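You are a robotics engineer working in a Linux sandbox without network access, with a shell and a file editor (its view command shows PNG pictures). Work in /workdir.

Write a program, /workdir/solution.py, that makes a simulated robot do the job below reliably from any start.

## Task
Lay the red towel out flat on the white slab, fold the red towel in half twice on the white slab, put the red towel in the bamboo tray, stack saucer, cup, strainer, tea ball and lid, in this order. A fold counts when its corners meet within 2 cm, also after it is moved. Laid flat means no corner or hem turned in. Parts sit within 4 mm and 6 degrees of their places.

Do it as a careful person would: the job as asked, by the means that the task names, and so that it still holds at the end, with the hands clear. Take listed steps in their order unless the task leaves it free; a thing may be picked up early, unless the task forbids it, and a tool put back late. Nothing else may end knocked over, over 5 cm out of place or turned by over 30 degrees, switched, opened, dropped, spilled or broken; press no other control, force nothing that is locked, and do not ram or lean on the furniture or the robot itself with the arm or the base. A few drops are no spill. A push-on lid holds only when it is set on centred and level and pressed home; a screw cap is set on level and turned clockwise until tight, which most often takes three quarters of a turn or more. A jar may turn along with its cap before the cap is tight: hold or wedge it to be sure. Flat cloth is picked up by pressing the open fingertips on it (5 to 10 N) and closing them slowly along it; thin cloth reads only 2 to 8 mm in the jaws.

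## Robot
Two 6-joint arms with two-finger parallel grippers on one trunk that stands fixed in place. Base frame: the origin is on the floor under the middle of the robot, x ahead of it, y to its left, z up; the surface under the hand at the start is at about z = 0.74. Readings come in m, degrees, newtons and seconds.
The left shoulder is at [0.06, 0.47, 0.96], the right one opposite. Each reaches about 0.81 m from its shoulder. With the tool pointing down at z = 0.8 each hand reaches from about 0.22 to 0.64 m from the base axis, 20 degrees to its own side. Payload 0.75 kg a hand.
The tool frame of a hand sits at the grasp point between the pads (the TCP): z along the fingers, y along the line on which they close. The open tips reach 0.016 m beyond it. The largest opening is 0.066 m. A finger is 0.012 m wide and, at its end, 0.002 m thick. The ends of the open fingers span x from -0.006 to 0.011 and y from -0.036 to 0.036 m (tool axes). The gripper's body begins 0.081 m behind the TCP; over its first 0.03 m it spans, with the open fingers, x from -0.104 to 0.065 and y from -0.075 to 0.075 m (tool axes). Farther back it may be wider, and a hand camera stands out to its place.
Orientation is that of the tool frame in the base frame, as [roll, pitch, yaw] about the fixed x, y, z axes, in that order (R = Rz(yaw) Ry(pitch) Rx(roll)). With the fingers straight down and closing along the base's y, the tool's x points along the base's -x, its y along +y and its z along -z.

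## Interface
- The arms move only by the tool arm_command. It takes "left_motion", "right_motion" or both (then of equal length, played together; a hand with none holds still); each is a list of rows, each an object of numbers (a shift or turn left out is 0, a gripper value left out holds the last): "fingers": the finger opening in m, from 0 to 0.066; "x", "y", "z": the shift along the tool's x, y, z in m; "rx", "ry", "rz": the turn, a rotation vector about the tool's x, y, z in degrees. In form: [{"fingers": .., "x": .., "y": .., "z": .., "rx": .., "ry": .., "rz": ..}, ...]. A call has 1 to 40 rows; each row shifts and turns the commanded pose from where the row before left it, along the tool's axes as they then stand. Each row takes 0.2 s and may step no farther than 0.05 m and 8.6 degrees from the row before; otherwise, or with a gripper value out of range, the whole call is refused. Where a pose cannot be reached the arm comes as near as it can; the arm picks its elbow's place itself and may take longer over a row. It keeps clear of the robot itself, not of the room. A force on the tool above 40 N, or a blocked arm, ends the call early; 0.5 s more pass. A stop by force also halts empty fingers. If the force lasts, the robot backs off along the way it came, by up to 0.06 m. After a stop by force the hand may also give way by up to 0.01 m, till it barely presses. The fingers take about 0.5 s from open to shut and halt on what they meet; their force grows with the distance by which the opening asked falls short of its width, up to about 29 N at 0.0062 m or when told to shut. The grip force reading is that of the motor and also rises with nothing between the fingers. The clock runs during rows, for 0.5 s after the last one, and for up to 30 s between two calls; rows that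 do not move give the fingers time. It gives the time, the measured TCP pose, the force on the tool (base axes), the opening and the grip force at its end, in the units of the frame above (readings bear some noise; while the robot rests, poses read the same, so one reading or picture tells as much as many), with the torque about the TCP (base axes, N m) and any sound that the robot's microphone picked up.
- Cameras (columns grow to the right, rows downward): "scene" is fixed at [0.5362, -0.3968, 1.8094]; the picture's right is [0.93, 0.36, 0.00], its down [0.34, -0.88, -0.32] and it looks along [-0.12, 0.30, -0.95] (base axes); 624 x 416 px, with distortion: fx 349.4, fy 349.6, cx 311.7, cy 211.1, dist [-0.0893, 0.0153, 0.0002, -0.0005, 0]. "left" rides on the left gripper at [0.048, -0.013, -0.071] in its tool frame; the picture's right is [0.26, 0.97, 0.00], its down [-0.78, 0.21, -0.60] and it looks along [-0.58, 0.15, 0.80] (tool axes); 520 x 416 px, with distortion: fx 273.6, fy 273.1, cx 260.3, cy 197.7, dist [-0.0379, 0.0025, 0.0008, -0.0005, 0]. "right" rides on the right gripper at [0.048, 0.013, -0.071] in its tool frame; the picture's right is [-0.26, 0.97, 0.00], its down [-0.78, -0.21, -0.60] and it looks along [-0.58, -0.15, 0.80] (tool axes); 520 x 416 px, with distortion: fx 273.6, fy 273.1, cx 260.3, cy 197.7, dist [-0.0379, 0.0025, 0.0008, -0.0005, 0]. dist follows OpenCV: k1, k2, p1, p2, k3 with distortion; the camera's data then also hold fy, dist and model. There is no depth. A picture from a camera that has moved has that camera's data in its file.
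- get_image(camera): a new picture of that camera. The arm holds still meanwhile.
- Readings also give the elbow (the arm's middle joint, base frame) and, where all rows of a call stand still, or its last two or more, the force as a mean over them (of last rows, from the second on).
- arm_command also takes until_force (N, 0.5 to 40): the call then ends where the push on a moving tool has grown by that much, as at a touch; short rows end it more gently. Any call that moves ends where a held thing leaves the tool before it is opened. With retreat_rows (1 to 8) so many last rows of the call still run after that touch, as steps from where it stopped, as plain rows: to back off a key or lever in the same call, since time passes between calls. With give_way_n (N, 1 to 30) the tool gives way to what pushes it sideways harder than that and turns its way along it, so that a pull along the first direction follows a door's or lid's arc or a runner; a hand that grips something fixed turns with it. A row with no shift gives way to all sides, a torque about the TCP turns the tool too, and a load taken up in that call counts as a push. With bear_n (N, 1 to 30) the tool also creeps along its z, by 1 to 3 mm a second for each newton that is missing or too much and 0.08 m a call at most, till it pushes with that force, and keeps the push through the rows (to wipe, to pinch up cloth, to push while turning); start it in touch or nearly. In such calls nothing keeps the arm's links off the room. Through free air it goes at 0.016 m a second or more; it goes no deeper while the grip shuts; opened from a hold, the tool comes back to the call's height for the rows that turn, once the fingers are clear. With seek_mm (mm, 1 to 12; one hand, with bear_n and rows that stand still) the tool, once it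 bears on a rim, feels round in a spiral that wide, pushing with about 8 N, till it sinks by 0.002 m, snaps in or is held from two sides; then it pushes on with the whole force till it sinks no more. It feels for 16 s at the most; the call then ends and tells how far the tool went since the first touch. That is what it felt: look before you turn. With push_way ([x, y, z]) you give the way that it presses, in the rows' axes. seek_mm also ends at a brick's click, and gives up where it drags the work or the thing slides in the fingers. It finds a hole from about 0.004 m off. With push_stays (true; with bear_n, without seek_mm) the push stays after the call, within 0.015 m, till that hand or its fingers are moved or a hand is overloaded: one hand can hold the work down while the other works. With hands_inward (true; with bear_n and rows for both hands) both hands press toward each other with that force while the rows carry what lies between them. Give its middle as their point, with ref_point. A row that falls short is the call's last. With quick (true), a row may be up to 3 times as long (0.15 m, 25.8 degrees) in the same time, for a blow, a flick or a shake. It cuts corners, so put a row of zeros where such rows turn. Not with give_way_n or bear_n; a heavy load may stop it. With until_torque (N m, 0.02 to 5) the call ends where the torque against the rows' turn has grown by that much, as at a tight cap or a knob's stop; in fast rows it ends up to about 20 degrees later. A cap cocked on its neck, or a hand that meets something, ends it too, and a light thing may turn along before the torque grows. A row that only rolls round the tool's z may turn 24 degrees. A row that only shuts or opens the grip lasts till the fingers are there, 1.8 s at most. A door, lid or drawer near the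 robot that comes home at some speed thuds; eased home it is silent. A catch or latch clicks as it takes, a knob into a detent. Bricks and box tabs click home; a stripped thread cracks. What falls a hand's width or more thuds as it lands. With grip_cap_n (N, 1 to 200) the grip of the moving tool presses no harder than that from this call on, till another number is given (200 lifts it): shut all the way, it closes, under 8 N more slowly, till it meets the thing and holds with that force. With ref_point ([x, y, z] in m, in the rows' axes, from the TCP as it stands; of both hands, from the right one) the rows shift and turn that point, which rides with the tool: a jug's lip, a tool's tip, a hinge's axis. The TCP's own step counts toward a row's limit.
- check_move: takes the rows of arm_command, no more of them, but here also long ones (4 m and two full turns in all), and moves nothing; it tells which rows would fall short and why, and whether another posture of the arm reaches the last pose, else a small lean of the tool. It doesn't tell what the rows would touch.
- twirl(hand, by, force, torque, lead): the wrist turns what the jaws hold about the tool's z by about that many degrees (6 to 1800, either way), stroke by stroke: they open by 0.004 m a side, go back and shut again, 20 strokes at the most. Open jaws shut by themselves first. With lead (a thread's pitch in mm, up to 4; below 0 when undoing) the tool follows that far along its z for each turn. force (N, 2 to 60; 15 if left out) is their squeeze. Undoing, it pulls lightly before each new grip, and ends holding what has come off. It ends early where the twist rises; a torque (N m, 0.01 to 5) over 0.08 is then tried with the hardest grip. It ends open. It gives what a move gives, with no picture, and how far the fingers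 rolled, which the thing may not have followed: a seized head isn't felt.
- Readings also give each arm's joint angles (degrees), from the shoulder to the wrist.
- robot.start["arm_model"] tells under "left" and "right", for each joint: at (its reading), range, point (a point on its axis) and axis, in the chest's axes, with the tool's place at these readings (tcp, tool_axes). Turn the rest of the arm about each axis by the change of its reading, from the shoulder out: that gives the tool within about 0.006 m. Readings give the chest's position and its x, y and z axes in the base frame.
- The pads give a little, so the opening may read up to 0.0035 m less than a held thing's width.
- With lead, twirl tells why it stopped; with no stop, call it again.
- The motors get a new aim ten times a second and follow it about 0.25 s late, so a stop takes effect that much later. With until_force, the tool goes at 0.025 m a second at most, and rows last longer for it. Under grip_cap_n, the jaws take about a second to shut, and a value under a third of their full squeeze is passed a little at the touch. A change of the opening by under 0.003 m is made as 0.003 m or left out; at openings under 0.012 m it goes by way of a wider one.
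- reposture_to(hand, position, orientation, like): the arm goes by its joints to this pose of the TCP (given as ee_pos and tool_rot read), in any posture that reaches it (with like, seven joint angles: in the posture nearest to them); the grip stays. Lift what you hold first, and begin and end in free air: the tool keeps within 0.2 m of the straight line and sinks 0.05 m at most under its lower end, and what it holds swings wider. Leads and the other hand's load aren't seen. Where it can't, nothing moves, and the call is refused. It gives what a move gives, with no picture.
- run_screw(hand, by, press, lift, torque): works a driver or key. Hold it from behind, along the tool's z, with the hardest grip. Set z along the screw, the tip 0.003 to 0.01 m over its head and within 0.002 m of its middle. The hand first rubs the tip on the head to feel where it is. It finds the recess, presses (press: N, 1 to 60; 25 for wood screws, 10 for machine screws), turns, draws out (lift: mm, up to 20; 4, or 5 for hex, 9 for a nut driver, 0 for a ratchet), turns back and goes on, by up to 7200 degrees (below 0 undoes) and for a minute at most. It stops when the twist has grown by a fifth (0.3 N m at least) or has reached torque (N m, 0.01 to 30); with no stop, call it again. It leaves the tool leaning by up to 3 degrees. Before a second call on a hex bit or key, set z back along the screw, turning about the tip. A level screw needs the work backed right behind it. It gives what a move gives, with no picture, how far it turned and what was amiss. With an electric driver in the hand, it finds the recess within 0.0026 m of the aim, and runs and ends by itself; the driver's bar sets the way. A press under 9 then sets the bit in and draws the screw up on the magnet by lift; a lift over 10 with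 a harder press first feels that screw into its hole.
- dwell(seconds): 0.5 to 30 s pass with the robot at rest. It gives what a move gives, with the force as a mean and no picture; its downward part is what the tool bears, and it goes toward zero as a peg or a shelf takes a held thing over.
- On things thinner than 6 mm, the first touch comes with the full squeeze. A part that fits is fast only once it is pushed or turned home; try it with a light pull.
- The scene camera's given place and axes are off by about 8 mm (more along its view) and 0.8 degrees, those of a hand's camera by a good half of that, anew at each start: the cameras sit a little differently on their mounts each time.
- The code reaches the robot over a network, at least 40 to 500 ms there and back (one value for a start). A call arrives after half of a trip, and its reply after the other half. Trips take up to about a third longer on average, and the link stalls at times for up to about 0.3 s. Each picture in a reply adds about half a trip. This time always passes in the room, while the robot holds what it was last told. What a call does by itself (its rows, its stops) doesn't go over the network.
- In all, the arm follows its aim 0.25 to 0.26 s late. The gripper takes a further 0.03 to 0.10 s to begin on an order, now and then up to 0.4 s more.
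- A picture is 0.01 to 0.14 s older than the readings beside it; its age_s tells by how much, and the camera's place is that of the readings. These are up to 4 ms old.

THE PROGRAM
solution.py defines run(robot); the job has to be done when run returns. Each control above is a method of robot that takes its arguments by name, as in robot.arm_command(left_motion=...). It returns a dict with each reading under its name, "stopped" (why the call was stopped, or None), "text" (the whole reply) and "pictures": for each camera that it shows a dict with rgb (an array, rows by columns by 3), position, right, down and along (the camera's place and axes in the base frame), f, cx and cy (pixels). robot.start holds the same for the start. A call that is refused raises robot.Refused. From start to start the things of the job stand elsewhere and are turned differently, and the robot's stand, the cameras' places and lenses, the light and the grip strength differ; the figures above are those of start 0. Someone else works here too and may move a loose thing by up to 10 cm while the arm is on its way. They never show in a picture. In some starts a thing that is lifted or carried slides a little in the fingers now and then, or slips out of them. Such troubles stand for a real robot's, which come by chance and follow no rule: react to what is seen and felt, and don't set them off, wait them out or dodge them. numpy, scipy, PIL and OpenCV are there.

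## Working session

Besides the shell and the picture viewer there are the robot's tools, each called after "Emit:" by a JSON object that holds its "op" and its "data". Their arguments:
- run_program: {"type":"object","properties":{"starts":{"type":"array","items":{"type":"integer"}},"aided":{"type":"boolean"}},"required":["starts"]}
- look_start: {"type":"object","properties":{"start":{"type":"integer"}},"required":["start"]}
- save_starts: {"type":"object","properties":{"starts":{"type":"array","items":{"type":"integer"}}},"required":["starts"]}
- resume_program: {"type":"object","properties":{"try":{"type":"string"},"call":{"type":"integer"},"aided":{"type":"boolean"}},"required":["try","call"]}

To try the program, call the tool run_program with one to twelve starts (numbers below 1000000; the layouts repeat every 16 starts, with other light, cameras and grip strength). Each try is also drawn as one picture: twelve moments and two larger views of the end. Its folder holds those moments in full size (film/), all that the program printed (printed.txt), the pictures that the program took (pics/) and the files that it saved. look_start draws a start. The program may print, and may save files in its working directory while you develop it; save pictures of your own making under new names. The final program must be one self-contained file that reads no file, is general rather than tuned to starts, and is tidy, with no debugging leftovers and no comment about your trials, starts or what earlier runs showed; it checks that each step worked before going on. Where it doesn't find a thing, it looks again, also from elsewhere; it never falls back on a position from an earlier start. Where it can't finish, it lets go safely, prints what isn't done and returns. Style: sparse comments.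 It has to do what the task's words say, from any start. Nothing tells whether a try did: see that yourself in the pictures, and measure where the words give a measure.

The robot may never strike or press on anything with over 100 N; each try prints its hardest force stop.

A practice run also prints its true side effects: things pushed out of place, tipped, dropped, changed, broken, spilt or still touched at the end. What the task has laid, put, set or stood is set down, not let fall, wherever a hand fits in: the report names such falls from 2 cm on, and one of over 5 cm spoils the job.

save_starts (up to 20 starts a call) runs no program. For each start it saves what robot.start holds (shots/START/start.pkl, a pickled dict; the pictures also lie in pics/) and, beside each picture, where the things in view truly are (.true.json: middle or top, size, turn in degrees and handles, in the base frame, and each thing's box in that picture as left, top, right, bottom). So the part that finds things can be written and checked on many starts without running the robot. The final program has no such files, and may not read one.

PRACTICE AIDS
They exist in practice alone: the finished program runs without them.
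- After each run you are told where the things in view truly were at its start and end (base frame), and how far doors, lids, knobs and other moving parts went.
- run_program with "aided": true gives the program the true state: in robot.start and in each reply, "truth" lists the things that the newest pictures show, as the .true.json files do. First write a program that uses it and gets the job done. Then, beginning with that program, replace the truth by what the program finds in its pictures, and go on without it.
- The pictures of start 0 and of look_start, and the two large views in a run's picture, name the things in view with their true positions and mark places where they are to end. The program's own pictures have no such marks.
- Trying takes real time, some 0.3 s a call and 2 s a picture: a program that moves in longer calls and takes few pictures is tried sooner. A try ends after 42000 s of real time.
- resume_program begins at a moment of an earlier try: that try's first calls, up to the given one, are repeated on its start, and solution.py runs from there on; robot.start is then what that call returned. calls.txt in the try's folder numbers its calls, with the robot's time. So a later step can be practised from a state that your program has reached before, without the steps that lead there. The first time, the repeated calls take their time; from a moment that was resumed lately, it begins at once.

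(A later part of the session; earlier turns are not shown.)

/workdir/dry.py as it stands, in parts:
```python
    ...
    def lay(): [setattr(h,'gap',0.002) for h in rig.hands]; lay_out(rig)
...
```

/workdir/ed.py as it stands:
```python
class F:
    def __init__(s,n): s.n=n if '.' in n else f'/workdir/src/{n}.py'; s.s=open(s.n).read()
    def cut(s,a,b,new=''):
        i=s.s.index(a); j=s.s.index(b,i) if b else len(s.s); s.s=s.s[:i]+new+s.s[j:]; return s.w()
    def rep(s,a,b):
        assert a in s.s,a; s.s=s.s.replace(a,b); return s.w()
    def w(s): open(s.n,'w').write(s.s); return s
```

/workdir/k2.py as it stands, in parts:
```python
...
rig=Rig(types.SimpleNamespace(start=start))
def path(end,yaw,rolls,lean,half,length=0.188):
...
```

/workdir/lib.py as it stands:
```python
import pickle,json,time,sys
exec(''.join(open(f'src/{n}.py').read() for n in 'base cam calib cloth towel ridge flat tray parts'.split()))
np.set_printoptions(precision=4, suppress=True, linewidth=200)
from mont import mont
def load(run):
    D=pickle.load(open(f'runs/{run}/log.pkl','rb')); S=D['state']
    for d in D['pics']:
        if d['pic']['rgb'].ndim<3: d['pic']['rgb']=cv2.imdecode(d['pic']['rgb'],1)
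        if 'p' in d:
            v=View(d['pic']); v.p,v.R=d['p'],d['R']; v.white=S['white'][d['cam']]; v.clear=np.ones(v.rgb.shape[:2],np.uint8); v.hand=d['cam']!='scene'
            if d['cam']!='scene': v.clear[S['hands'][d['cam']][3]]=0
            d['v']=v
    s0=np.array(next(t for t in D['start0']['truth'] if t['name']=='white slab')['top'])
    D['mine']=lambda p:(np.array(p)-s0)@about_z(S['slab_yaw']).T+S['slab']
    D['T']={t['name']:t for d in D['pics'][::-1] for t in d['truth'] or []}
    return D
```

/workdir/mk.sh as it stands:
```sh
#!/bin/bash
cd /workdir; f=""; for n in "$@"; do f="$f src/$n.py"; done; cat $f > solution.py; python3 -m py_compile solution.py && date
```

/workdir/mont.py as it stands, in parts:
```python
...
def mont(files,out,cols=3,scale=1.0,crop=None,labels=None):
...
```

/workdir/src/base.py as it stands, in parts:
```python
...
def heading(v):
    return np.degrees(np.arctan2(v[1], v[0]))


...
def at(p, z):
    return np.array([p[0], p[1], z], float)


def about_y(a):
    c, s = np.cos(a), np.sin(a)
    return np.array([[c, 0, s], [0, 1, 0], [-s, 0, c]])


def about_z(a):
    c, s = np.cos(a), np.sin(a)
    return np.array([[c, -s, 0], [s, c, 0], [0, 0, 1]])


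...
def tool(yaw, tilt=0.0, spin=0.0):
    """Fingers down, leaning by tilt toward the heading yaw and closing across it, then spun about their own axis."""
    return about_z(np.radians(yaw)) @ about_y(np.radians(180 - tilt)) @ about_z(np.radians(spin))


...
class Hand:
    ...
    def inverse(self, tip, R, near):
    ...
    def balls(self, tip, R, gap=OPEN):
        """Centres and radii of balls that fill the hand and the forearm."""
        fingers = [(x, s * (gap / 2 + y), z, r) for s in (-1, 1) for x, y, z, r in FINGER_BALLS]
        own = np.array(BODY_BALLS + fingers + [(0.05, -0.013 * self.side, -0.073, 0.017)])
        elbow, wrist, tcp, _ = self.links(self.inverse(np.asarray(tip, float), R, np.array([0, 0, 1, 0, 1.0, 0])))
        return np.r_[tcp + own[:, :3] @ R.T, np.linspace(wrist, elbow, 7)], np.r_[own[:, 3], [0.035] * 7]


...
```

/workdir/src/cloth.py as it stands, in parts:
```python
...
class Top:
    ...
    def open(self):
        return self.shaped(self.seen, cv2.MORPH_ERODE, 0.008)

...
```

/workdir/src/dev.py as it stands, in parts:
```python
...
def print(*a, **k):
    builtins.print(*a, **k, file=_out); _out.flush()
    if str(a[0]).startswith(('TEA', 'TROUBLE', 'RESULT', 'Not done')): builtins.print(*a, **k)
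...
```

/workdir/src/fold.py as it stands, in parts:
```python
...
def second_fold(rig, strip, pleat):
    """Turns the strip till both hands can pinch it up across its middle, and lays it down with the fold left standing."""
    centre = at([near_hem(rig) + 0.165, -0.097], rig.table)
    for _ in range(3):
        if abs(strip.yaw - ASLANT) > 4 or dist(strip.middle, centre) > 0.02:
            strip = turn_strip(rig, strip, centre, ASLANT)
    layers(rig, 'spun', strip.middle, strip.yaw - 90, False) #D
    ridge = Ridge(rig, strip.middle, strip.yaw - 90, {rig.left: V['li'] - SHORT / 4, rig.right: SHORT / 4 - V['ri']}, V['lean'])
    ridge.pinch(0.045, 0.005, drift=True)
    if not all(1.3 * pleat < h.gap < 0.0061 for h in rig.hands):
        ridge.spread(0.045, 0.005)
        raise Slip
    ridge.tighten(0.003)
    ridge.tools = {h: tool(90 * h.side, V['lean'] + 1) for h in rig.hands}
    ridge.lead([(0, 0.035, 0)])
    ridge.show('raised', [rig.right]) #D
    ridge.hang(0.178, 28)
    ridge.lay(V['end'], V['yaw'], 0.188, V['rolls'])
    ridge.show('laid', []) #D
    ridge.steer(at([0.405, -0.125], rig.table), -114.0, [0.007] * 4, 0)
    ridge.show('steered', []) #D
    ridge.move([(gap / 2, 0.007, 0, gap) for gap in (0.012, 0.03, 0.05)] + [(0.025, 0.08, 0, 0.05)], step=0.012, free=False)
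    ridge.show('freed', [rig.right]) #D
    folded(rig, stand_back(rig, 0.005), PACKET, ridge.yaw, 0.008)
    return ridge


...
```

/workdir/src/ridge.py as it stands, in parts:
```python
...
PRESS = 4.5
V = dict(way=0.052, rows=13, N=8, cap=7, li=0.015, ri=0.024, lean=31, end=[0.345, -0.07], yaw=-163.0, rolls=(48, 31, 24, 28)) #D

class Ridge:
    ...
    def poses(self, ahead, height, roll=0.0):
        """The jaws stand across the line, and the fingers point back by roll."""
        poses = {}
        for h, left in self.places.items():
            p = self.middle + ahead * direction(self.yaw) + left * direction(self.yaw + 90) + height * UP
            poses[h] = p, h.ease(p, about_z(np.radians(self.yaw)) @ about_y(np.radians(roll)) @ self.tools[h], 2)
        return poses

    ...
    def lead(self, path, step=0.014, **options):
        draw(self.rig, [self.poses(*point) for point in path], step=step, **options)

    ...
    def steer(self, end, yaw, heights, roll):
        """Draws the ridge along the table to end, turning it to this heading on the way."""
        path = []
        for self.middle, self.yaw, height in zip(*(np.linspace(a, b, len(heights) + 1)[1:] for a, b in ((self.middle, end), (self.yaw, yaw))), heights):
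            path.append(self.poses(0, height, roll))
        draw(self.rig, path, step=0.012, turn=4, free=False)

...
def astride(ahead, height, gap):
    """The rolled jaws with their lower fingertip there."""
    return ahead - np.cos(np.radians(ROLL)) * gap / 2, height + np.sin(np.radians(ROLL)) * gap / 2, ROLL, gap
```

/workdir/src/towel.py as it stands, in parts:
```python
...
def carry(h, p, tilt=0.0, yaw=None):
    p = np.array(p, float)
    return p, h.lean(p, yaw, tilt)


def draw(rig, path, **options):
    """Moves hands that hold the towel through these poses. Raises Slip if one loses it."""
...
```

```bash
cd /workdir && python3 - <<'EOF'
from k2 import *
h=rig.right
def show(p,yaw,hh,roll,lean=0,sp=90):
    p=at(p,0.74+hh); R=about_z(np.radians(yaw))@about_y(np.radians(roll))@tool(sp,lean)
    c,r=h.balls(p,R,0.04); st=(np.hypot(np.maximum(c[:,0]-0.185,0),np.maximum(c[:,2]-0.833,0))-r).min()
    print(p[:2],yaw,hh,roll,lean,np.degrees(h.inverse(p,R,np.array([0,0,1,0,1.,0]))).round().astype(int),'stand %.0f'%(st*1e3))
for p,yaw in(([0.33,-0.13],-150),([0.35,-0.13],-150),([0.35,-0.13],-140),([0.36,-0.14],-130),([0.37,-0.15],-120),([0.395,-0.145],-114)):
    for roll in (36,28): show(p,yaw,0.016,roll)
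print()
for p,yaw,hh in(([0.36,-0.2],-125,0.02),([0.36,-0.27],-112,0.035),([0.36,-0.32],-95,0.05),([0.36,-0.6],-95,0.014)): show(p,yaw,hh,36)
for lean,half in((31,0.051),):
    for end,yaw,rolls in(([0.36,-0.125],-152,(48,31,22,22)),([0.365,-0.135],-150,(50,33,22,22)),([0.37,-0.12],-158,(50,33,22,22)),([0.38,-0.12],-165,(50,33,22,22))):
        path(end,yaw,rolls,lean,half)
EOF
```

```text
[ 0.33 -0.13] -150 0.016 36 0 [  59   27  128 -111   18 -133] stand 27
[ 0.33 -0.13] -150 0.016 28 0 [ 57  26 123 -65  14 179] stand 34
[ 0.35 -0.13] -150 0.016 36 0 [  56   28  125 -111   16 -136] stand 47
[ 0.35 -0.13] -150 0.016 28 0 [ 55  27 120 -59  13 171] stand 54
[ 0.35 -0.13] -140 0.016 36 0 [  53   27  127 -141   12 -118] stand 56
[ 0.35 -0.13] -140 0.016 28 0 [ 52  27 121 -51   7 152] stand 63
[ 0.36 -0.14] -130 0.016 36 0 [ 46  27 127 168  10 -81] stand 79
[ 0.36 -0.14] -130 0.016 28 0 [ 47  26 122  23   4  63] stand 84
[ 0.37 -0.15] -120 0.016 36 0 [ 40  27 126 123  14 -51] stand 103
[ 0.37 -0.15] -120 0.016 28 0 [ 41  27 121  58  10  16] stand 107
[ 0.395 -0.145] -114 0.016 36 0 [ 36  30 120  96  17 -31] stand 133
[ 0.395 -0.145] -114 0.016 28 0 [ 38  30 114  51  16  15] stand 138

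[ 0.36 -0.2 ] -125 0.02 36 0 [ 36  23 135 138  17 -65] stand 86
[ 0.36 -0.27] -112 0.035 36 0 [ 18  18 139  94  27 -49] stand 101
[ 0.36 -0.32] -95 0.05 36 0 [  5  18 133  62  41 -43] stand 113
[ 0.36 -0.6 ] -95 0.014 36 0 [-41  34 111  32  62 -59] stand 108
[0.36, -0.125] -152 (48, 31, 22, 22) 31  23@5   8@3 |  23@5  32@5 dq 13, 43 |  19@5  26@5 dq 12, 24 |  17@5  19@5 dq 11, 15 |  16@2   6@6 dq 10, 20 sp 24 low 32 st 27
[0.365, -0.135] -150 (50, 33, 22, 22) 31  25@5   8@3 |  26@5  32@5 dq 14, 43 |  21@5  28@5 dq 10, 22 |  20@2  22@5 dq 10, 14 |  14@2   6@6 dq  8, 19 sp 24 low 32 st 30
[0.37, -0.12] -158 (50, 33, 22, 22) 31  19@5  16@2 |  20@5  25@5 dq 13, 37 |  15@5  22@5 dq 10, 21 |  12@5  15@5 dq 13, 17 |  10@5   5@6 dq 13, 23 sp 24 low 32 st 44
[0.38, -0.12] -165 (50, 33, 22, 22) 31  10@3  21@2 |  19@5  20@5 dq 26, 33 |  13@5  17@5 dq 13, 20 |   8@5  11@5 dq 14, 19 |   4@5   2@6 dq 17, 27 sp 24 low 32 st 64
```

```bash
cd /workdir && T=spun,touch,laid,steered,before,entry python3 d3.py 165 | cut -c1-85 | awk '/==/{print; next}{print $1,$2,$3,$4,$5,"|",$7,$8,$9,$10}' | paste - - | column -t -s$'\t' | cut -c1-200; grep -h "^laid\|^hang\|^touch" runs/166_start62/mine.txt | tail -9 | cut -c1-170
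```

```text
hang0 t=769 pairs 9 22 cross 24 17 all 24 [[-301, 42, 28], [-302, 50, 33], [-285, 51, 33], [-301, 57, 47]] hands [-294, -45, 226] [-294, 47, 214] 0.0043 0.0035
touch0 t=771 pairs 9 12 cross 11 13 all 22 [[-196, 71, 5], [-187, 73, 5], [-176, 79, 1], [-187, 77, 6]] hands [-77, -43, 93] [-77, 47, 95] 0.0039 0.0035
laid0 t=774 pairs 9 13 cross 10 13 all 22 [[-187, 74, 6], [-178, 75, 5], [-167, 81, 1], [-178, 79, 7]] hands [-7, -51, 11] [-8, 45, 18] 0.0043 0.0035
hang1 t=783 pairs 9 20 cross 26 15 all 26 [[-316, 60, 40], [-318, 67, 45], [-303, 72, 47], [-316, 74, 62]] hands [-293, -48, 225] [-295, 45, 227] 0.0039 0.0031
touch1 t=784 pairs 10 18 cross 6 14 all 24 [[-192, 72, 6], [-183, 76, 6], [-171, 83, 1], [-187, 75, 7]] hands [-83, -45, 96] [-77, 45, 93] 0.0039 0.0031
laid1 t=787 pairs 11 19 cross 7 15 all 25 [[-193, 66, 6], [-183, 71, 7], [-171, 78, 1], [-187, 69, 8]] hands [-3, -45, 10] [-12, 47, 17] 0.0043 0.0031
hang2 t=796 pairs 10 26 cross 27 17 all 27 [[-317, 62, 38], [-320, 68, 45], [-303, 72, 45], [-324, 75, 61]] hands [-294, -46, 225] [-294, 47, 227] 0.0039 0.0031
touch2 t=797 pairs 15 20 cross 6 13 all 26 [[-201, 63, 6], [-188, 70, 8], [-179, 75, 1], [-195, 67, 7]] hands [-81, -43, 98] [-78, 46, 90] 0.0039 0.0031
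laid2 t=800 pairs 15 18 cross 7 12 all 25 [[-191, 69, 6], [-178, 76, 8], [-170, 81, 1], [-185, 72, 7]] hands [-6, -47, 8] [-7, 44, 17] 0.0043 0.0031bash: column: command not found
```

```bash
cd /workdir && T=spun,hang,touch,laid,steered,freed,entry,FOLD2 python3 d3.py 165 | python3 -c "
import sys,re
R={};tag=None
for l in sys.stdin:
    if l.startswith('=='): tag=l.split()[1]; continue
    w=l.replace('|',' ').split(); x=list(map(int,w[1:5])); y=list(map(int,w[5:9]))
    if tag=='spun': s='spun dx %3d %3d dy %3d %3d'%(x[0]-x[1],x[2]-x[3],y[0]-y[1],y[3]-y[2])
    else: s='%s %3d/%3d'%(tag[:5],x[0]-x[1],y[0]-y[1])
    R.setdefault(w[0],{}).setdefault(tag,s)
for k,v in R.items(): print(k,' | '.join(v.values()))
"; grep -h "^laid" runs/165_start*/mine.txt | sed 's/.*hands//'
```

```text
165s44 spun dx   2  -4 dy  -1  -2 | hang  10/  2 | touch   4/  4 | laid   4/  4 | steer  14/  4 | freed  16/  2 | entry  15/  3 | FOLD2   9/  2
165s45 spun dx   1  -4 dy  -2   5 | hang  11/ 11 | touch  15/ 11 | laid  14/ 12 | steer  14/ 12 | freed  13/ 12 | entry  15/ 12 | FOLD2  14/ 11
165s46 spun dx  -1  12 dy   2  15 | hang   2/ -1 | touch   7/  4 | laid   8/  4 | steer   7/  3 | freed   8/  2 | entry   8/  2 | FOLD2   1/  1
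165s47 spun dx  -8   6 dy  -3  -4 | hang  17/  1 | touch  23/  7 | laid  23/  8 | steer  27/  7 | freed  26/  5 | entry  24/  8 | FOLD2   6/  0
165s48 spun dx   2  -7 dy  -4   0 | hang   7/  3 | touch  15/  7 | laid  16/  7 | steer  17/  4 | freed  16/  5 | entry  17/  6 | FOLD2  15/  7
165s49 spun dx  -1  -2 dy   1  -2 | hang  13/  1 | touch   6/  1 | laid   7/  2 | steer   9/  2 | freed  10/  1 | entry  10/  0 | FOLD2   5/  1
165s50 spun dx   0  -5 dy   6  -3 | hang   6/  5 | touch   5/  3 | laid   4/  4 | steer   6/  4 | freed   7/  4 | entry   7/  4 | FOLD2   4/  4
165s51 spun dx  -4   2 dy   0  -3 | hang  23/-12 | touch  18/  4 | laid  18/  7 | steer  22/  6 | freed  21/  6 | entry  21/  5 | FOLD2  15/  4
165s52 spun dx  -3   2 dy   3   1 | hang   4/ -4 | touch  26/ 11 | laid  25/ 13 | steer  26/ 13 | freed  27/ 11 | entry  25/ 11 | FOLD2  17/ 11
165s54 spun dx  -4  -2 dy   2  -2 | hang   1/ -5 | touch  18/  7 | laid  19/  7 | steer  19/  8 | freed  18/  6 | entry  18/  7 | FOLD2   2/  0
165s55 spun dx  -5  -1 dy   1  -2 | hang  18/ -8 | touch  27/  7 | laid  23/  9 | steer  25/  6 | freed  25/  5 | entry  24/  5 | FOLD2  18/  7
 [-6, -44, 11] [-7, 45, 18] 0.0042 0.0036
 [-5, -49, 7] [-9, 42, 15] 0.0037 0.0034
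 [-9, -44, 12] [-8, 45, 15] 0.0022 0.004
 [-7, -50, 8] [-11, 42, 13] 0.0041 0.0032
 [-2, -48, 11] [-7, 45, 8] 0.0043 0.0022
 [-5, -46, 16] [-9, 46, 16] 0.004 0.0034
 [-3, -45, 11] [-6, 46, 15] 0.004 0.005
 [-5, -46, 11] [-8, 46, 16] 0.0041 0.0031
 [-5, -46, 10] [-6, 45, 12] 0.0042 0.0026
 [-5, -45, 7] [-6, 46, 11] 0.0039 0.005
 [-2, -47, 7] [-4, 43, 16] 0.0018 0.0034
```

```bash
cd /workdir && python3 - <<'EOF'
from ed import F
f=F('fold')
f.rep("    ridge.lay(V['end'], V['yaw'], 0.188, V['rolls'])","""    if V['wiggle']:
        ridge.middle, ridge.yaw = at(V['end'], rig.table), V['yaw']
        ridge.lead([(-0.15, 0.225, 0), (-0.02, 0.225, V['wiggle'])], 0.02)
        ridge.show('wiggle', []) #D
    ridge.lay(V['end'], V['yaw'], 0.188, V['rolls'])""")
F('ridge').rep("lean=31, end=[0.345, -0.07], yaw=-163.0, rolls=(48, 31, 24, 28))","lean=31, end=[0.33, -0.02], yaw=-172.0, rolls=(50, 31, 18, 8), wiggle=-35)")
EOF
python3 dry.py 2>&1 | grep -v "release/move" | cut -c1-200 | head; echo "{}" > variant.txt; ./mk.sh base cam calib cloth dev towel ridge flat tray fold e64
```

```text
== 0.448 -0.02 0.24
firs 18 firs 18 seco 26 seco 16 turn 27 turn 21 turn 27 turn 21   fold second_fold/lay self.lead(np.linspace(swing[1], [0, 0.006, r           apart 10 joint 2.0 stand 47 low 37 tilt 36
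  fold second_fold/steer draw(self.rig, path, step=0.012, turn=4, fre         apart 10 joint 2.6 stand 47 low 38 tilt 32
== 0.448 0.03 0.145
firs 19 firs 21 seco 26 seco 16 turn 29 turn 23 turn 13 turn 9 turn 24   fold second_fold/lay self.lead(np.linspace(swing[1], [0, 0.006, r           apart 10 joint 2.0 stand 47 low 37 tilt 36
  fold second_fold/steer draw(self.rig, path, step=0.012, turn=4, fre         apart 10 joint 2.6 stand 47 low 38 tilt 32
== 0.448 0.08 0.2
firs 17 firs 17 seco 26 seco 16 turn 24 turn 20 turn 24 turn 20   fold second_fold/lay self.lead(np.linspace(swing[1], [0, 0.006, r           apart 10 joint 2.0 stand 47 low 37 tilt 36
  fold second_fold/steer draw(self.rig, path, step=0.012, turn=4, fre         apart 10 joint 2.6 stand 47 low 38 tilt 32
== 0.498 -0.07 0.23
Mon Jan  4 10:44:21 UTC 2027
```

Emit:
{"op": "resume_program", "data": {"try": "168_start65", "call": 203, "aided": true}}

```text
start 65: the program ran to its end; ended at 427 s after 34 calls; force stops 0; side effects: towel tray was pushed out of place; picture: runs/169_start65/film.png
truly, at the start (base frame, m): red towel middle [0.51, 0.071, 0.762], its own corners [[0.546, 0.179, 0.742], [0.462, 0.062, 0.741], [0.536, -0.044, 0.741], [0.604, 0.168, 0.741]], 24% lying open; white slab top [0.448, -0.02, 0.74], turned -90.0 degrees; towel tray top [0.408, -0.34, 0.746], turned -89.0 degrees; green saucer middle [0.306, 0.364, 0.757], turned -4.0 degrees; green tea cup middle [0.402, 0.37, 0.783], turned -92.0 degrees; tea strainer middle [0.427, 0.254, 0.771], turned -108.0 degrees; pressed tea ball middle [0.512, 0.27, 0.762], turned -94.0 degrees; green cup lid middle [0.548, 0.386, 0.766], turned 112.0 degrees; tea board middle [0.402, 0.323, 0.747], turned -92.0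 degrees; bamboo tray middle [0.408, -0.34, 0.751], turned -89.0 degrees
truly, at the end (base frame, m): red towel middle [0.447, -0.059, 0.744], its own corners [[0.55, -0.008, 0.744], [0.544, -0.025, 0.741], [0.55, -0.014, 0.741], [0.551, -0.006, 0.741]], 26% lying open; white slab top [0.448, -0.02, 0.74], turned -90.0 degrees; towel tray top [0.36, -0.523, 0.746], turned 176.0 degrees; green saucer middle [0.306, 0.364, 0.757], turned -4.0 degrees; green tea cup middle [0.402, 0.37, 0.783], turned -92.0 degrees; tea strainer middle [0.427, 0.254, 0.771], turned -108.0 degrees; pressed tea ball middle [0.512, 0.27, 0.762], turned -94.0 degrees; green cup lid middle [0.548, 0.386, 0.766], turned 112.0 degrees; bamboo tray middle [0.36, -0.523, 0.751], turned 176.0 degrees; tea board middle [0.402, 0.323, 0.747], turned -92.0 degrees
```

```bash
cd /workdir && cat runs/169_start65/mine.txt | cut -c1-210; python3 - <<'EOF'
import pickle,cv2
from mont import mont
D=pickle.load(open('runs/169_start65/log.pkl','rb'))
ims=[];lab=[]
for d in D['pics']:
    if d['cam']!='scene' and d['tag'] in('half shut','raised','freed'):
        ims.append(cv2.imdecode(d['pic']['rgb'],1)[::-1,::-1,::-1][120:,60:460].copy());lab.append(d['tag']+' '+d['cam'])
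mont(ims,'v/m.png',2,1.4,labels=lab)
EOF
```

```text
  [job #0 t=377] [[633, -12, 3], [337, -275, 4], [338, -272, 1], [635, -12, 1]] open 0.52 top 0.748
   sheet 1.069 yaw -49 [109. 102.  97. 102.] [-1. -3. -3. -3.] [5. 3. 3. 5.] [-3. -9.] 139
VARIANT {}
spun t=377 pairs 395 394 cross 3 4 all 397 [[-197, 64, 3], [199, 69, 4], [196, 68, 1], [-198, 66, 1]]
   down left [ 0.1 -0.6  1.1] tilt 31
   down right [-0.6  0.6  4. ] tilt 31
   drifted [(0.0136, np.float64(9.5), array([-0.3, -3.1,  0.3])), (0.014, np.float64(9.9), array([2.2, 1. , 0.1]))]
   shut [(0.0046, 6.4), (0.0049, 4.5)]
pinched t=395 pairs 353 352 cross 3 3 all 355 [[-172, 76, 3], [181, 67, 3], [178, 67, 1], [-174, 77, 1]] hands [-1, -53, 7] [1, 46, 8] 0.0035 0.0038
   grip [28.2, 26.8]
raised t=397 pairs 345 345 cross 3 4 all 347 [[-168, 74, 3], [177, 67, 4], [175, 66, 1], [-170, 75, 1]] hands [0, -55, 34] [1, 44, 34] 0.0035 0.0038
wiggle t=405 pairs 27 2 cross 14 16 all 27 [[-24, 73, 46], [1, 80, 52], [-10, 72, 44], [-11, 74, 43]] hands [-19, -53, 226] [-23, 46, 226] 0.0035 0.0035
hang t=410 pairs 36 12 cross 24 13 all 36 [[-317, 66, 49], [-283, 66, 36], [-296, 69, 38], [-298, 57, 37]] hands [-292, -54, 222] [-291, 47, 223] 0.0032 0.0035
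   flung 1.2
touch t=411 pairs 6 8 cross 5 2 all 9 [[-188, 76, 5], [-185, 79, 1], [-186, 79, 3], [-193, 75, 3]] hands [-82, -55, 95] [-82, 48, 95] 0.0032 0.0032
!! hands 10 mm apart 410.8
laid t=414 pairs 8 8 cross 4 3 all 10 [[-183, 62, 5], [-178, 66, 1], [-180, 67, 3], [-186, 62, 3]] hands [-7, -52, 16] [-10, 49, 16] 0.0038 0.0035
!! hands 10 mm apart 413.5
steered t=418 pairs 20 12 cross 3 11 all 23 [[-178, 60, 3], [-158, 65, 1], [-169, 65, 1], [-180, 60, 1]] hands [-4, -55, 6] [-5, 31, 8] 0.0035 0.0024
freed t=420 pairs 18 8 cross 4 13 all 20 [[-172, 75, 4], [-154, 77, 1], [-166, 78, 1], [-174, 75, 1]] hands [20, -62, 59] [29, 41, 67] 0.0504 0.0497
  [second_fold #13 t=427] [[543, 1, 4], [538, -16, 1], [543, -5, 1], [544, 3, 1]] open 0.26 top 0.76
   sheet 1.066 yaw -119 [112. 118. 106. 109.] [5. 0. 3. 6.] [7. 5. 4. 5.] [-2. -5.] 198
CHECK True [[4, 3, 4, 4], [3, 6, 7, 7]]
FOLD t=427 pairs 18 8 cross 4 13 all 20 [[-94, 66, 4], [-76, 69, 1], [-89, 69, 1], [-96, 66, 1]]
```

View /workdir/v/m.png

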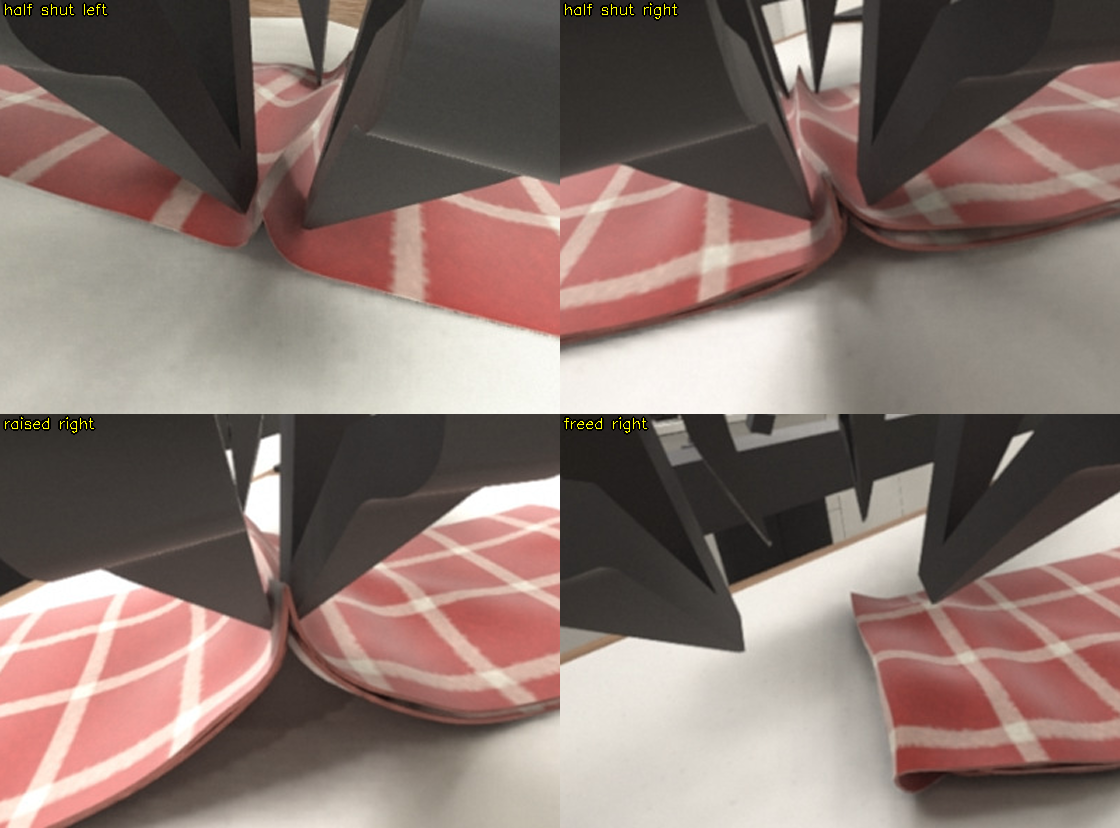

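```bash
cd /workdir
python3 - <<'EOF'
from ed import F
f=F('fold')
f.rep("    ridge.steer(at([0.405, -0.125], rig.table), -114.0, [0.007] * 4, 0)\n","    ridge.wheel(V['pivot'], V['to'])\n")
f.rep("V['lean'] + 1)","35)")
r=F('ridge')
r.rep("end=[0.33, -0.02], yaw=-172.0, rolls=(50, 31, 18, 8), wiggle=-35)","end=[0.35, -0.01], yaw=-172.0, rolls=(50, 31, 18, 4), wiggle=-35, pivot=(0.11, 0.07), to=-112.0)")
r.rep("    def release(self):",'''    def wheel(self, pivot, yaw):
        """Draws the ridge round a point (behind it, to its left) to this heading."""
        arm, path = np.array([pivot[0], -pivot[1], 0]), []
        centre = self.middle - about_z(np.radians(self.yaw)) @ arm
        for self.yaw in np.linspace(self.yaw, yaw, 6)[1:]:
            self.middle = centre + about_z(np.radians(self.yaw)) @ arm
            path.append(self.poses(0, 0.007))
        draw(self.rig, path, step=0.012, turn=4, free=False)

    def release(self):''')
EOF
python3 dry.py 2>&1 | grep -v "turn release\|unfold release" | cut -c1-200 | head -8; echo "dict(stow=1)" > variant.txt; ./mk.sh base cam calib cloth dev towel ridge flat tray fold e64
```

```text
== 0.448 -0.02 0.24
firs 18 firs 18 seco 31 seco 18 turn 27 turn 21 turn 27 turn 21   fold second_fold/wheel draw(self.rig, path, step=0.012, turn=4, fre         apart 19 joint 0.9 stand 9 low 35 tilt 35
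  fold second_fold/move if self.rig.go({h: [(*self.poses(*point[:3])          apart 46 joint 3.2 stand 11 low 34 tilt 36
== 0.448 0.03 0.145
firs 19 firs 21 seco 31 seco 18 turn 29 turn 23 turn 13 turn 9 turn 24   fold second_fold/wheel draw(self.rig, path, step=0.012, turn=4, fre         apart 19 joint 0.9 stand 9 low 35 tilt 35
  fold second_fold/move if self.rig.go({h: [(*self.poses(*point[:3])          apart 46 joint 3.2 stand 11 low 34 tilt 36
== 0.448 0.08 0.2
firs 17 firs 17 seco 31 seco 18 turn 24 turn 20 turn 24 turn 20   fold second_fold/wheel draw(self.rig, path, step=0.012, turn=4, fre         apart 19 joint 0.9 stand 9 low 35 tilt 35
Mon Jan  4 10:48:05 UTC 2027
```

```bash
cd /workdir && python3 - <<'EOF'
from ed import F
F('ridge').rep("pivot=(0.11, 0.07)","pivot=(0.12, 0.064)")
F('fold').rep("tool(90 * h.side, 35)","tool(90 * h.side, 36)")
EOF
python3 dry.py 2>&1 | grep -v "turn release\|unfold release" | cut -c1-200 | head -4; ./mk.sh base cam calib cloth dev towel ridge flat tray fold e64
```

```text
== 0.448 -0.02 0.24
== 0.448 0.03 0.145
== 0.448 0.08 0.2
== 0.498 -0.07 0.23
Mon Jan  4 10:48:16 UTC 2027
```

Emit:
{"op": "resume_program", "data": {"try": "169_start65", "call": 203, "aided": true}}

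```text
start 65: the program ran to its end; ended at 455 s after 56 calls; force stops 0; side effects: towel tray was pushed out of place; picture: runs/170_start65/film.png
truly, at the start (base frame, m): red towel middle [0.51, 0.071, 0.762], its own corners [[0.546, 0.179, 0.742], [0.462, 0.062, 0.741], [0.536, -0.044, 0.741], [0.604, 0.168, 0.741]], 24% lying open; white slab top [0.448, -0.02, 0.74], turned -90.0 degrees; towel tray top [0.408, -0.34, 0.746], turned -89.0 degrees; green saucer middle [0.306, 0.364, 0.757], turned -4.0 degrees; green tea cup middle [0.402, 0.37, 0.783], turned -92.0 degrees; tea strainer middle [0.427, 0.254, 0.771], turned -108.0 degrees; pressed tea ball middle [0.512, 0.27, 0.762], turned -94.0 degrees; green cup lid middle [0.548, 0.386, 0.766], turned 112.0 degrees; tea board middle [0.402, 0.323, 0.747], turned -92.0 degrees; bamboo tray middle [0.408, -0.34, 0.751], turned -89.0 degrees
truly, at the end (base frame, m): red towel middle [0.371, -0.517, 0.75], its own corners [[0.45, -0.441, 0.752], [0.446, -0.431, 0.747], [0.448, -0.434, 0.749], [0.45, -0.434, 0.75]], 26% lying open; white slab top [0.448, -0.02, 0.74], turned -90.0 degrees; towel tray top [0.359, -0.536, 0.746], turned 175.0 degrees; green saucer middle [0.306, 0.364, 0.757], turned -4.0 degrees; green tea cup middle [0.402, 0.37, 0.783], turned -92.0 degrees; tea strainer middle [0.427, 0.254, 0.771], turned -108.0 degrees; pressed tea ball middle [0.512, 0.27, 0.762], turned -94.0 degrees; green cup lid middle [0.548, 0.386, 0.766], turned 112.0 degrees; bamboo tray middle [0.359, -0.536, 0.751], turned 175.0 degrees; tea board middle [0.402, 0.323, 0.747], turned -92.0 degrees
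```

```bash
cd /workdir && cat runs/170_start65/mine.txt | cut -c1-210 | tail -n +8
```

```text
   shut [(0.0049, 7.6), (0.0056, 5.8)]
pinched t=396 pairs 354 354 cross 4 3 all 356 [[-174, 74, 3], [180, 67, 2], [177, 65, 1], [-176, 75, 1]] hands [0, -54, 7] [1, 45, 8] 0.0035 0.0046
   grip [27.7, 24.3]
raised t=397 pairs 348 348 cross 3 4 all 350 [[-170, 72, 3], [178, 64, 4], [175, 64, 1], [-172, 72, 1]] hands [0, -56, 33] [3, 43, 30] 0.0035 0.0046
wiggle t=406 pairs 23 3 cross 11 13 all 23 [[-19, 75, 48], [4, 78, 51], [-9, 75, 48], [-9, 77, 46]] hands [-18, -53, 227] [-22, 46, 229] 0.0035 0.0042
hang t=410 pairs 35 11 cross 24 14 all 35 [[-313, 70, 50], [-281, 66, 37], [-295, 68, 39], [-296, 57, 39]] hands [-291, -55, 222] [-291, 45, 225] 0.0032 0.0038
   flung 1.3
touch t=411 pairs 5 7 cross 6 2 all 8 [[-202, 78, 5], [-200, 78, 1], [-201, 78, 3], [-208, 75, 3]] hands [-81, -55, 90] [-81, 47, 93] 0.0032 0.0038
laid t=414 pairs 5 6 cross 6 3 all 8 [[-183, 63, 5], [-181, 64, 1], [-183, 64, 3], [-188, 61, 3]] hands [-8, -52, 18] [-11, 49, 17] 0.0035 0.0042
steered t=419 pairs 14 9 cross 4 8 all 16 [[-174, 69, 4], [-161, 71, 1], [-169, 71, 2], [-177, 68, 2]] hands [-4, -53, 7] [-2, 35, 8] 0.0032 0.0032
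freed t=421 pairs 13 7 cross 4 8 all 16 [[-167, 83, 4], [-154, 84, 1], [-162, 82, 2], [-170, 81, 2]] hands [20, -58, 63] [31, 44, 70] 0.0497 0.0497
  [second_fold #13 t=428] [[513, -20, 4], [509, -32, 1], [511, -24, 2], [513, -17, 2]] open 0.27 top 0.761
   sheet 1.066 yaw -118 [106. 116. 106. 105.] [4. 1. 3. 6.] [7. 5. 5. 3.] [-2. -6.] 198
CHECK True [[4, 2, 2, 4], [1, 7, 8, 6]]
FOLD t=428 pairs 13 7 cross 4 8 all 16 [[-94, 67, 4], [-81, 69, 1], [-89, 67, 2], [-96, 65, 2]]
   tray [ 0.3593 -0.5123  0.7556] -95.0 0.88
   tray [ 0.3624 -0.5182  0.7556] -95.0 0.85
before t=437 pairs 13 7 cross 4 8 all 16 [[-161, 83, 4], [-148, 84, 1], [-156, 82, 2], [-164, 81, 2]] hands [-550, -339, 290] [21, -2, 18] 0.0655 0.0399
shut t=440 pairs 12 7 cross 4 8 all 15 [[-163, 84, 4], [-151, 84, 1], [-158, 84, 1], [-165, 83, 1]] hands [-550, -339, 290] [2, 0, 8] 0.0655 0.0046
   grip 32.7
entry t=444 pairs 9 4 cross 4 8 all 12 [[-158, 86, 5], [-149, 86, 1], [-158, 86, 2], [-161, 86, 3]] hands [-804, -183, 290] [-4, -2, 49] 0.0655 0.0042
down t=449 pairs 13 1 cross 7 5 all 13 [[-105, 78, 12], [-116, 72, 7], [-112, 75, 9], [-112, 76, 10]] hands [-1004, -183, 290] [65, 4, 13] 0.0655 0.0046
   sheet 0.853 yaw -97 [114.  80. 103. 103.] [ 30. -10.  56.  -2.] [6. 5. 3. 4.] [39. -8.] 160
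CHECK False [[-31, -34, -40, -47], [10, 8, 10, 10]]
FOLD t=455 pairs 12 2 cross 7 4 all 12 [[-110, 67, 12], [-120, 62, 7], [-117, 64, 9], [-117, 66, 10]]
FAILED Slip() ['stow 1712', 'folded 1640'] 454.9
```

```bash
cd /workdir && cat > hp.py <<'EOF'
import pickle,cv2,sys,os
from mont import mont
ims=[];lab=[]
for a in sys.argv[1:]:
    r,ks=a.split(':');D=pickle.load(open(f'runs/{r}/log.pkl','rb'))
    for i,d in enumerate(D['pics']):
        if d['cam']!='scene' and d['tag'] in ks.split(',') or str(i) in ks.split(','):
            im=cv2.imdecode(d['pic']['rgb'],1)[:,:,::-1]
            ims.append((im[::-1,::-1] if d['cam']!='scene' else im[:,52:572]).copy());lab.append('%s #%d %s %s'%(r[:3]+'s'+r[9:],i,d['tag'],d['cam']))
mont(ims,'v/m.png',int(os.environ.get('C',2)),float(os.environ.get('S',1)),labels=lab)
EOF
python3 hp.py 170_start65:freed,before,down,stow
```

```text
(no output)
```

View /workdir/v/m.png

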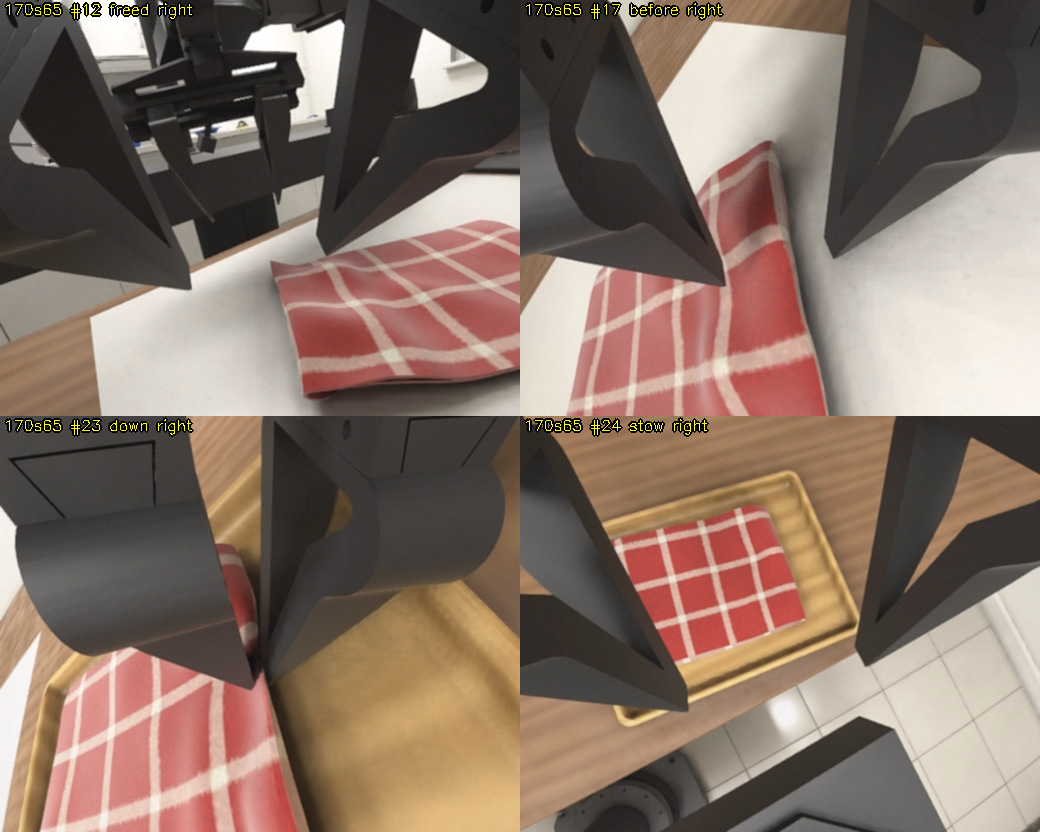

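```bash
cd /workdir && python3 - <<'EOF'
from ed import F
r=F('ridge')
r.rep("path.append(self.poses(0, 0.007))","path.append(self.poses(0, V['z']))").rep("to=-112.0)","to=-112.0, z=0.014)")
r.rep("def lay(self, end, yaw, length, rolls):","def lay(self, end, yaw, length, rolls, low=0.006):").rep("[0, 0.006, rolls[3]]","[0, low, rolls[3]]")
f=F('fold')
f.rep("0.188, V['rolls'])","0.188, V['rolls'], V['z'] - 0.003)")
f.rep("(gap / 2, 0.007, 0, gap)","(gap / 2, V['z'], 0, gap)")
f.rep("carry(rig.right, centre + [-0.1, 0, 0.2], -30)","carry(rig.right, centre + [-0.08, 0.035, 0.25], -22, 0)")
f.rep("for gap in np.linspace(0.04, 0.012, 5)]","for gap in np.linspace(0.048, 0.012, 6)]").rep("astride(0.04, height, 0.04)","astride(0.046, height, 0.048)").rep("astride(0.04, 0.004, 0.04)","astride(0.046, 0.004, 0.048)")
EOF
python3 dry.py 2>&1 | sed 's/.*turn [0-9]* //' | grep -v "turn release\|unfold release" | cut -c1-200 | head -8; echo "dict(stow=1)" > variant.txt; ./mk.sh base cam calib cloth dev towel ridge flat tray fold e64
```

```text
== 0.448 -0.02 0.24
== 0.448 0.03 0.145
== 0.448 0.08 0.2
== 0.498 -0.07 0.23
== 0.498 0.08 0.24
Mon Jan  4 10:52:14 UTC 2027
```

Emit:
{"op": "resume_program", "data": {"try": "170_start65", "call": 203, "aided": true}}

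```text
start 65: the program ran to its end; ended at 454 s after 56 calls; force stops 0; side effects: towel tray was pushed out of place; picture: runs/171_start65/film.png
truly, at the start (base frame, m): red towel middle [0.51, 0.071, 0.762], its own corners [[0.546, 0.179, 0.742], [0.462, 0.062, 0.741], [0.536, -0.044, 0.741], [0.604, 0.168, 0.741]], 24% lying open; white slab top [0.448, -0.02, 0.74], turned -90.0 degrees; towel tray top [0.408, -0.34, 0.746], turned -89.0 degrees; green saucer middle [0.306, 0.364, 0.757], turned -4.0 degrees; green tea cup middle [0.402, 0.37, 0.783], turned -92.0 degrees; tea strainer middle [0.427, 0.254, 0.771], turned -108.0 degrees; pressed tea ball middle [0.512, 0.27, 0.762], turned -94.0 degrees; green cup lid middle [0.548, 0.386, 0.766], turned 112.0 degrees; tea board middle [0.402, 0.323, 0.747], turned -92.0 degrees; bamboo tray middle [0.408, -0.34, 0.751], turned -89.0 degrees
truly, at the end (base frame, m): red towel middle [0.372, -0.515, 0.75], its own corners [[0.448, -0.432, 0.752], [0.448, -0.431, 0.747], [0.448, -0.432, 0.748], [0.448, -0.43, 0.75]], 26% lying open; white slab top [0.448, -0.02, 0.74], turned -90.0 degrees; towel tray top [0.359, -0.535, 0.746], turned 175.0 degrees; green saucer middle [0.306, 0.364, 0.757], turned -4.0 degrees; green tea cup middle [0.402, 0.37, 0.783], turned -92.0 degrees; tea strainer middle [0.427, 0.254, 0.771], turned -108.0 degrees; pressed tea ball middle [0.512, 0.27, 0.762], turned -94.0 degrees; green cup lid middle [0.548, 0.386, 0.766], turned 112.0 degrees; bamboo tray middle [0.359, -0.535, 0.751], turned 175.0 degrees; tea board middle [0.402, 0.323, 0.747], turned -92.0 degrees
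```

```bash
cd /workdir && cat runs/171_start65/mine.txt | cut -c1-190 | tail -n +8 | grep -v "tray \|raised\|wiggle\|flung\|second_fold"; S=0.75 python3 hp.py 171_start65:freed,before,shut,stow
```

```text
   shut [(0.0049, 7.9), (0.0053, 5.1)]
pinched t=395 pairs 355 353 cross 3 3 all 356 [[-174, 72, 3], [181, 66, 3], [178, 66, 1], [-175, 73, 1]] hands [-2, -55, 7] [1, 44, 8] 0.0038 0.0042
   grip [26.3, 23.5]
hang t=410 pairs 36 8 cross 24 14 all 36 [[-317, 66, 48], [-283, 65, 35], [-298, 64, 35], [-299, 56, 35]] hands [-291, -54, 222] [-292, 46, 222] 0.0035 0.0035
touch t=411 pairs 3 6 cross 7 2 all 8 [[-199, 76, 4], [-199, 77, 1], [-201, 76, 2], [-206, 73, 3]] hands [-77, -55, 89] [-79, 46, 93] 0.0035 0.0035
laid t=414 pairs 3 5 cross 6 2 all 7 [[-173, 66, 4], [-172, 67, 1], [-174, 66, 2], [-178, 62, 3]] hands [-7, -53, 22] [-7, 48, 17] 0.0035 0.0035
steered t=418 pairs 8 9 cross 5 3 all 12 [[-164, 78, 4], [-158, 81, 1], [-160, 80, 2], [-169, 76, 2]] hands [-9, -51, 10] [0, 44, 13] 0.0035 0.0035
freed t=420 pairs 10 9 cross 4 4 all 13 [[-169, 84, 4], [-159, 87, 1], [-163, 85, 2], [-171, 83, 2]] hands [15, -54, 64] [30, 49, 73] 0.0504 0.0497
   sheet 1.065 yaw -118 [111. 117. 103. 110.] [ 8. -1.  6.  5.] [6. 5. 6. 4.] [-0. -7.] 197
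CHECK True [[2, 1, 2, 0], [6, 8, 7, 7]]
FOLD t=426 pairs 10 9 cross 4 4 all 13 [[-93, 66, 4], [-84, 70, 1], [-87, 68, 2], [-96, 64, 2]]
before t=435 pairs 10 9 cross 4 4 all 13 [[-163, 84, 4], [-153, 87, 1], [-157, 85, 2], [-165, 83, 2]] hands [-554, -341, 288] [27, -1, 18] 0.0661 0.0479
shut t=439 pairs 10 9 cross 4 4 all 13 [[-165, 84, 4], [-155, 87, 1], [-159, 86, 2], [-168, 83, 2]] hands [-554, -341, 288] [3, -1, 5] 0.0661 0.0038
   grip 33.0
entry t=443 pairs 10 7 cross 3 4 all 11 [[-166, 81, 4], [-157, 84, 1], [-161, 83, 2], [-168, 80, 2]] hands [-809, -184, 288] [-3, -1, 49] 0.0661 0.0038
down t=448 pairs 5 3 cross 3 1 all 5 [[-114, 74, 12], [-115, 74, 7], [-114, 74, 8], [-116, 74, 10]] hands [-1009, -184, 288] [67, 3, 13] 0.0661 0.0038
   sheet 1.083 yaw -96 [111. 106. 114. 109.] [-0. -4. 10. -1.] [ 7. 11.  3.  3.] [-5. -7.] 200
CHECK True [[6, 5, 6, 6], [11, 8, 8, 6]]
FOLD t=454 pairs 5 3 cross 3 1 all 5 [[-95, 65, 12], [-96, 65, 7], [-95, 65, 8], [-97, 65, 10]]
```

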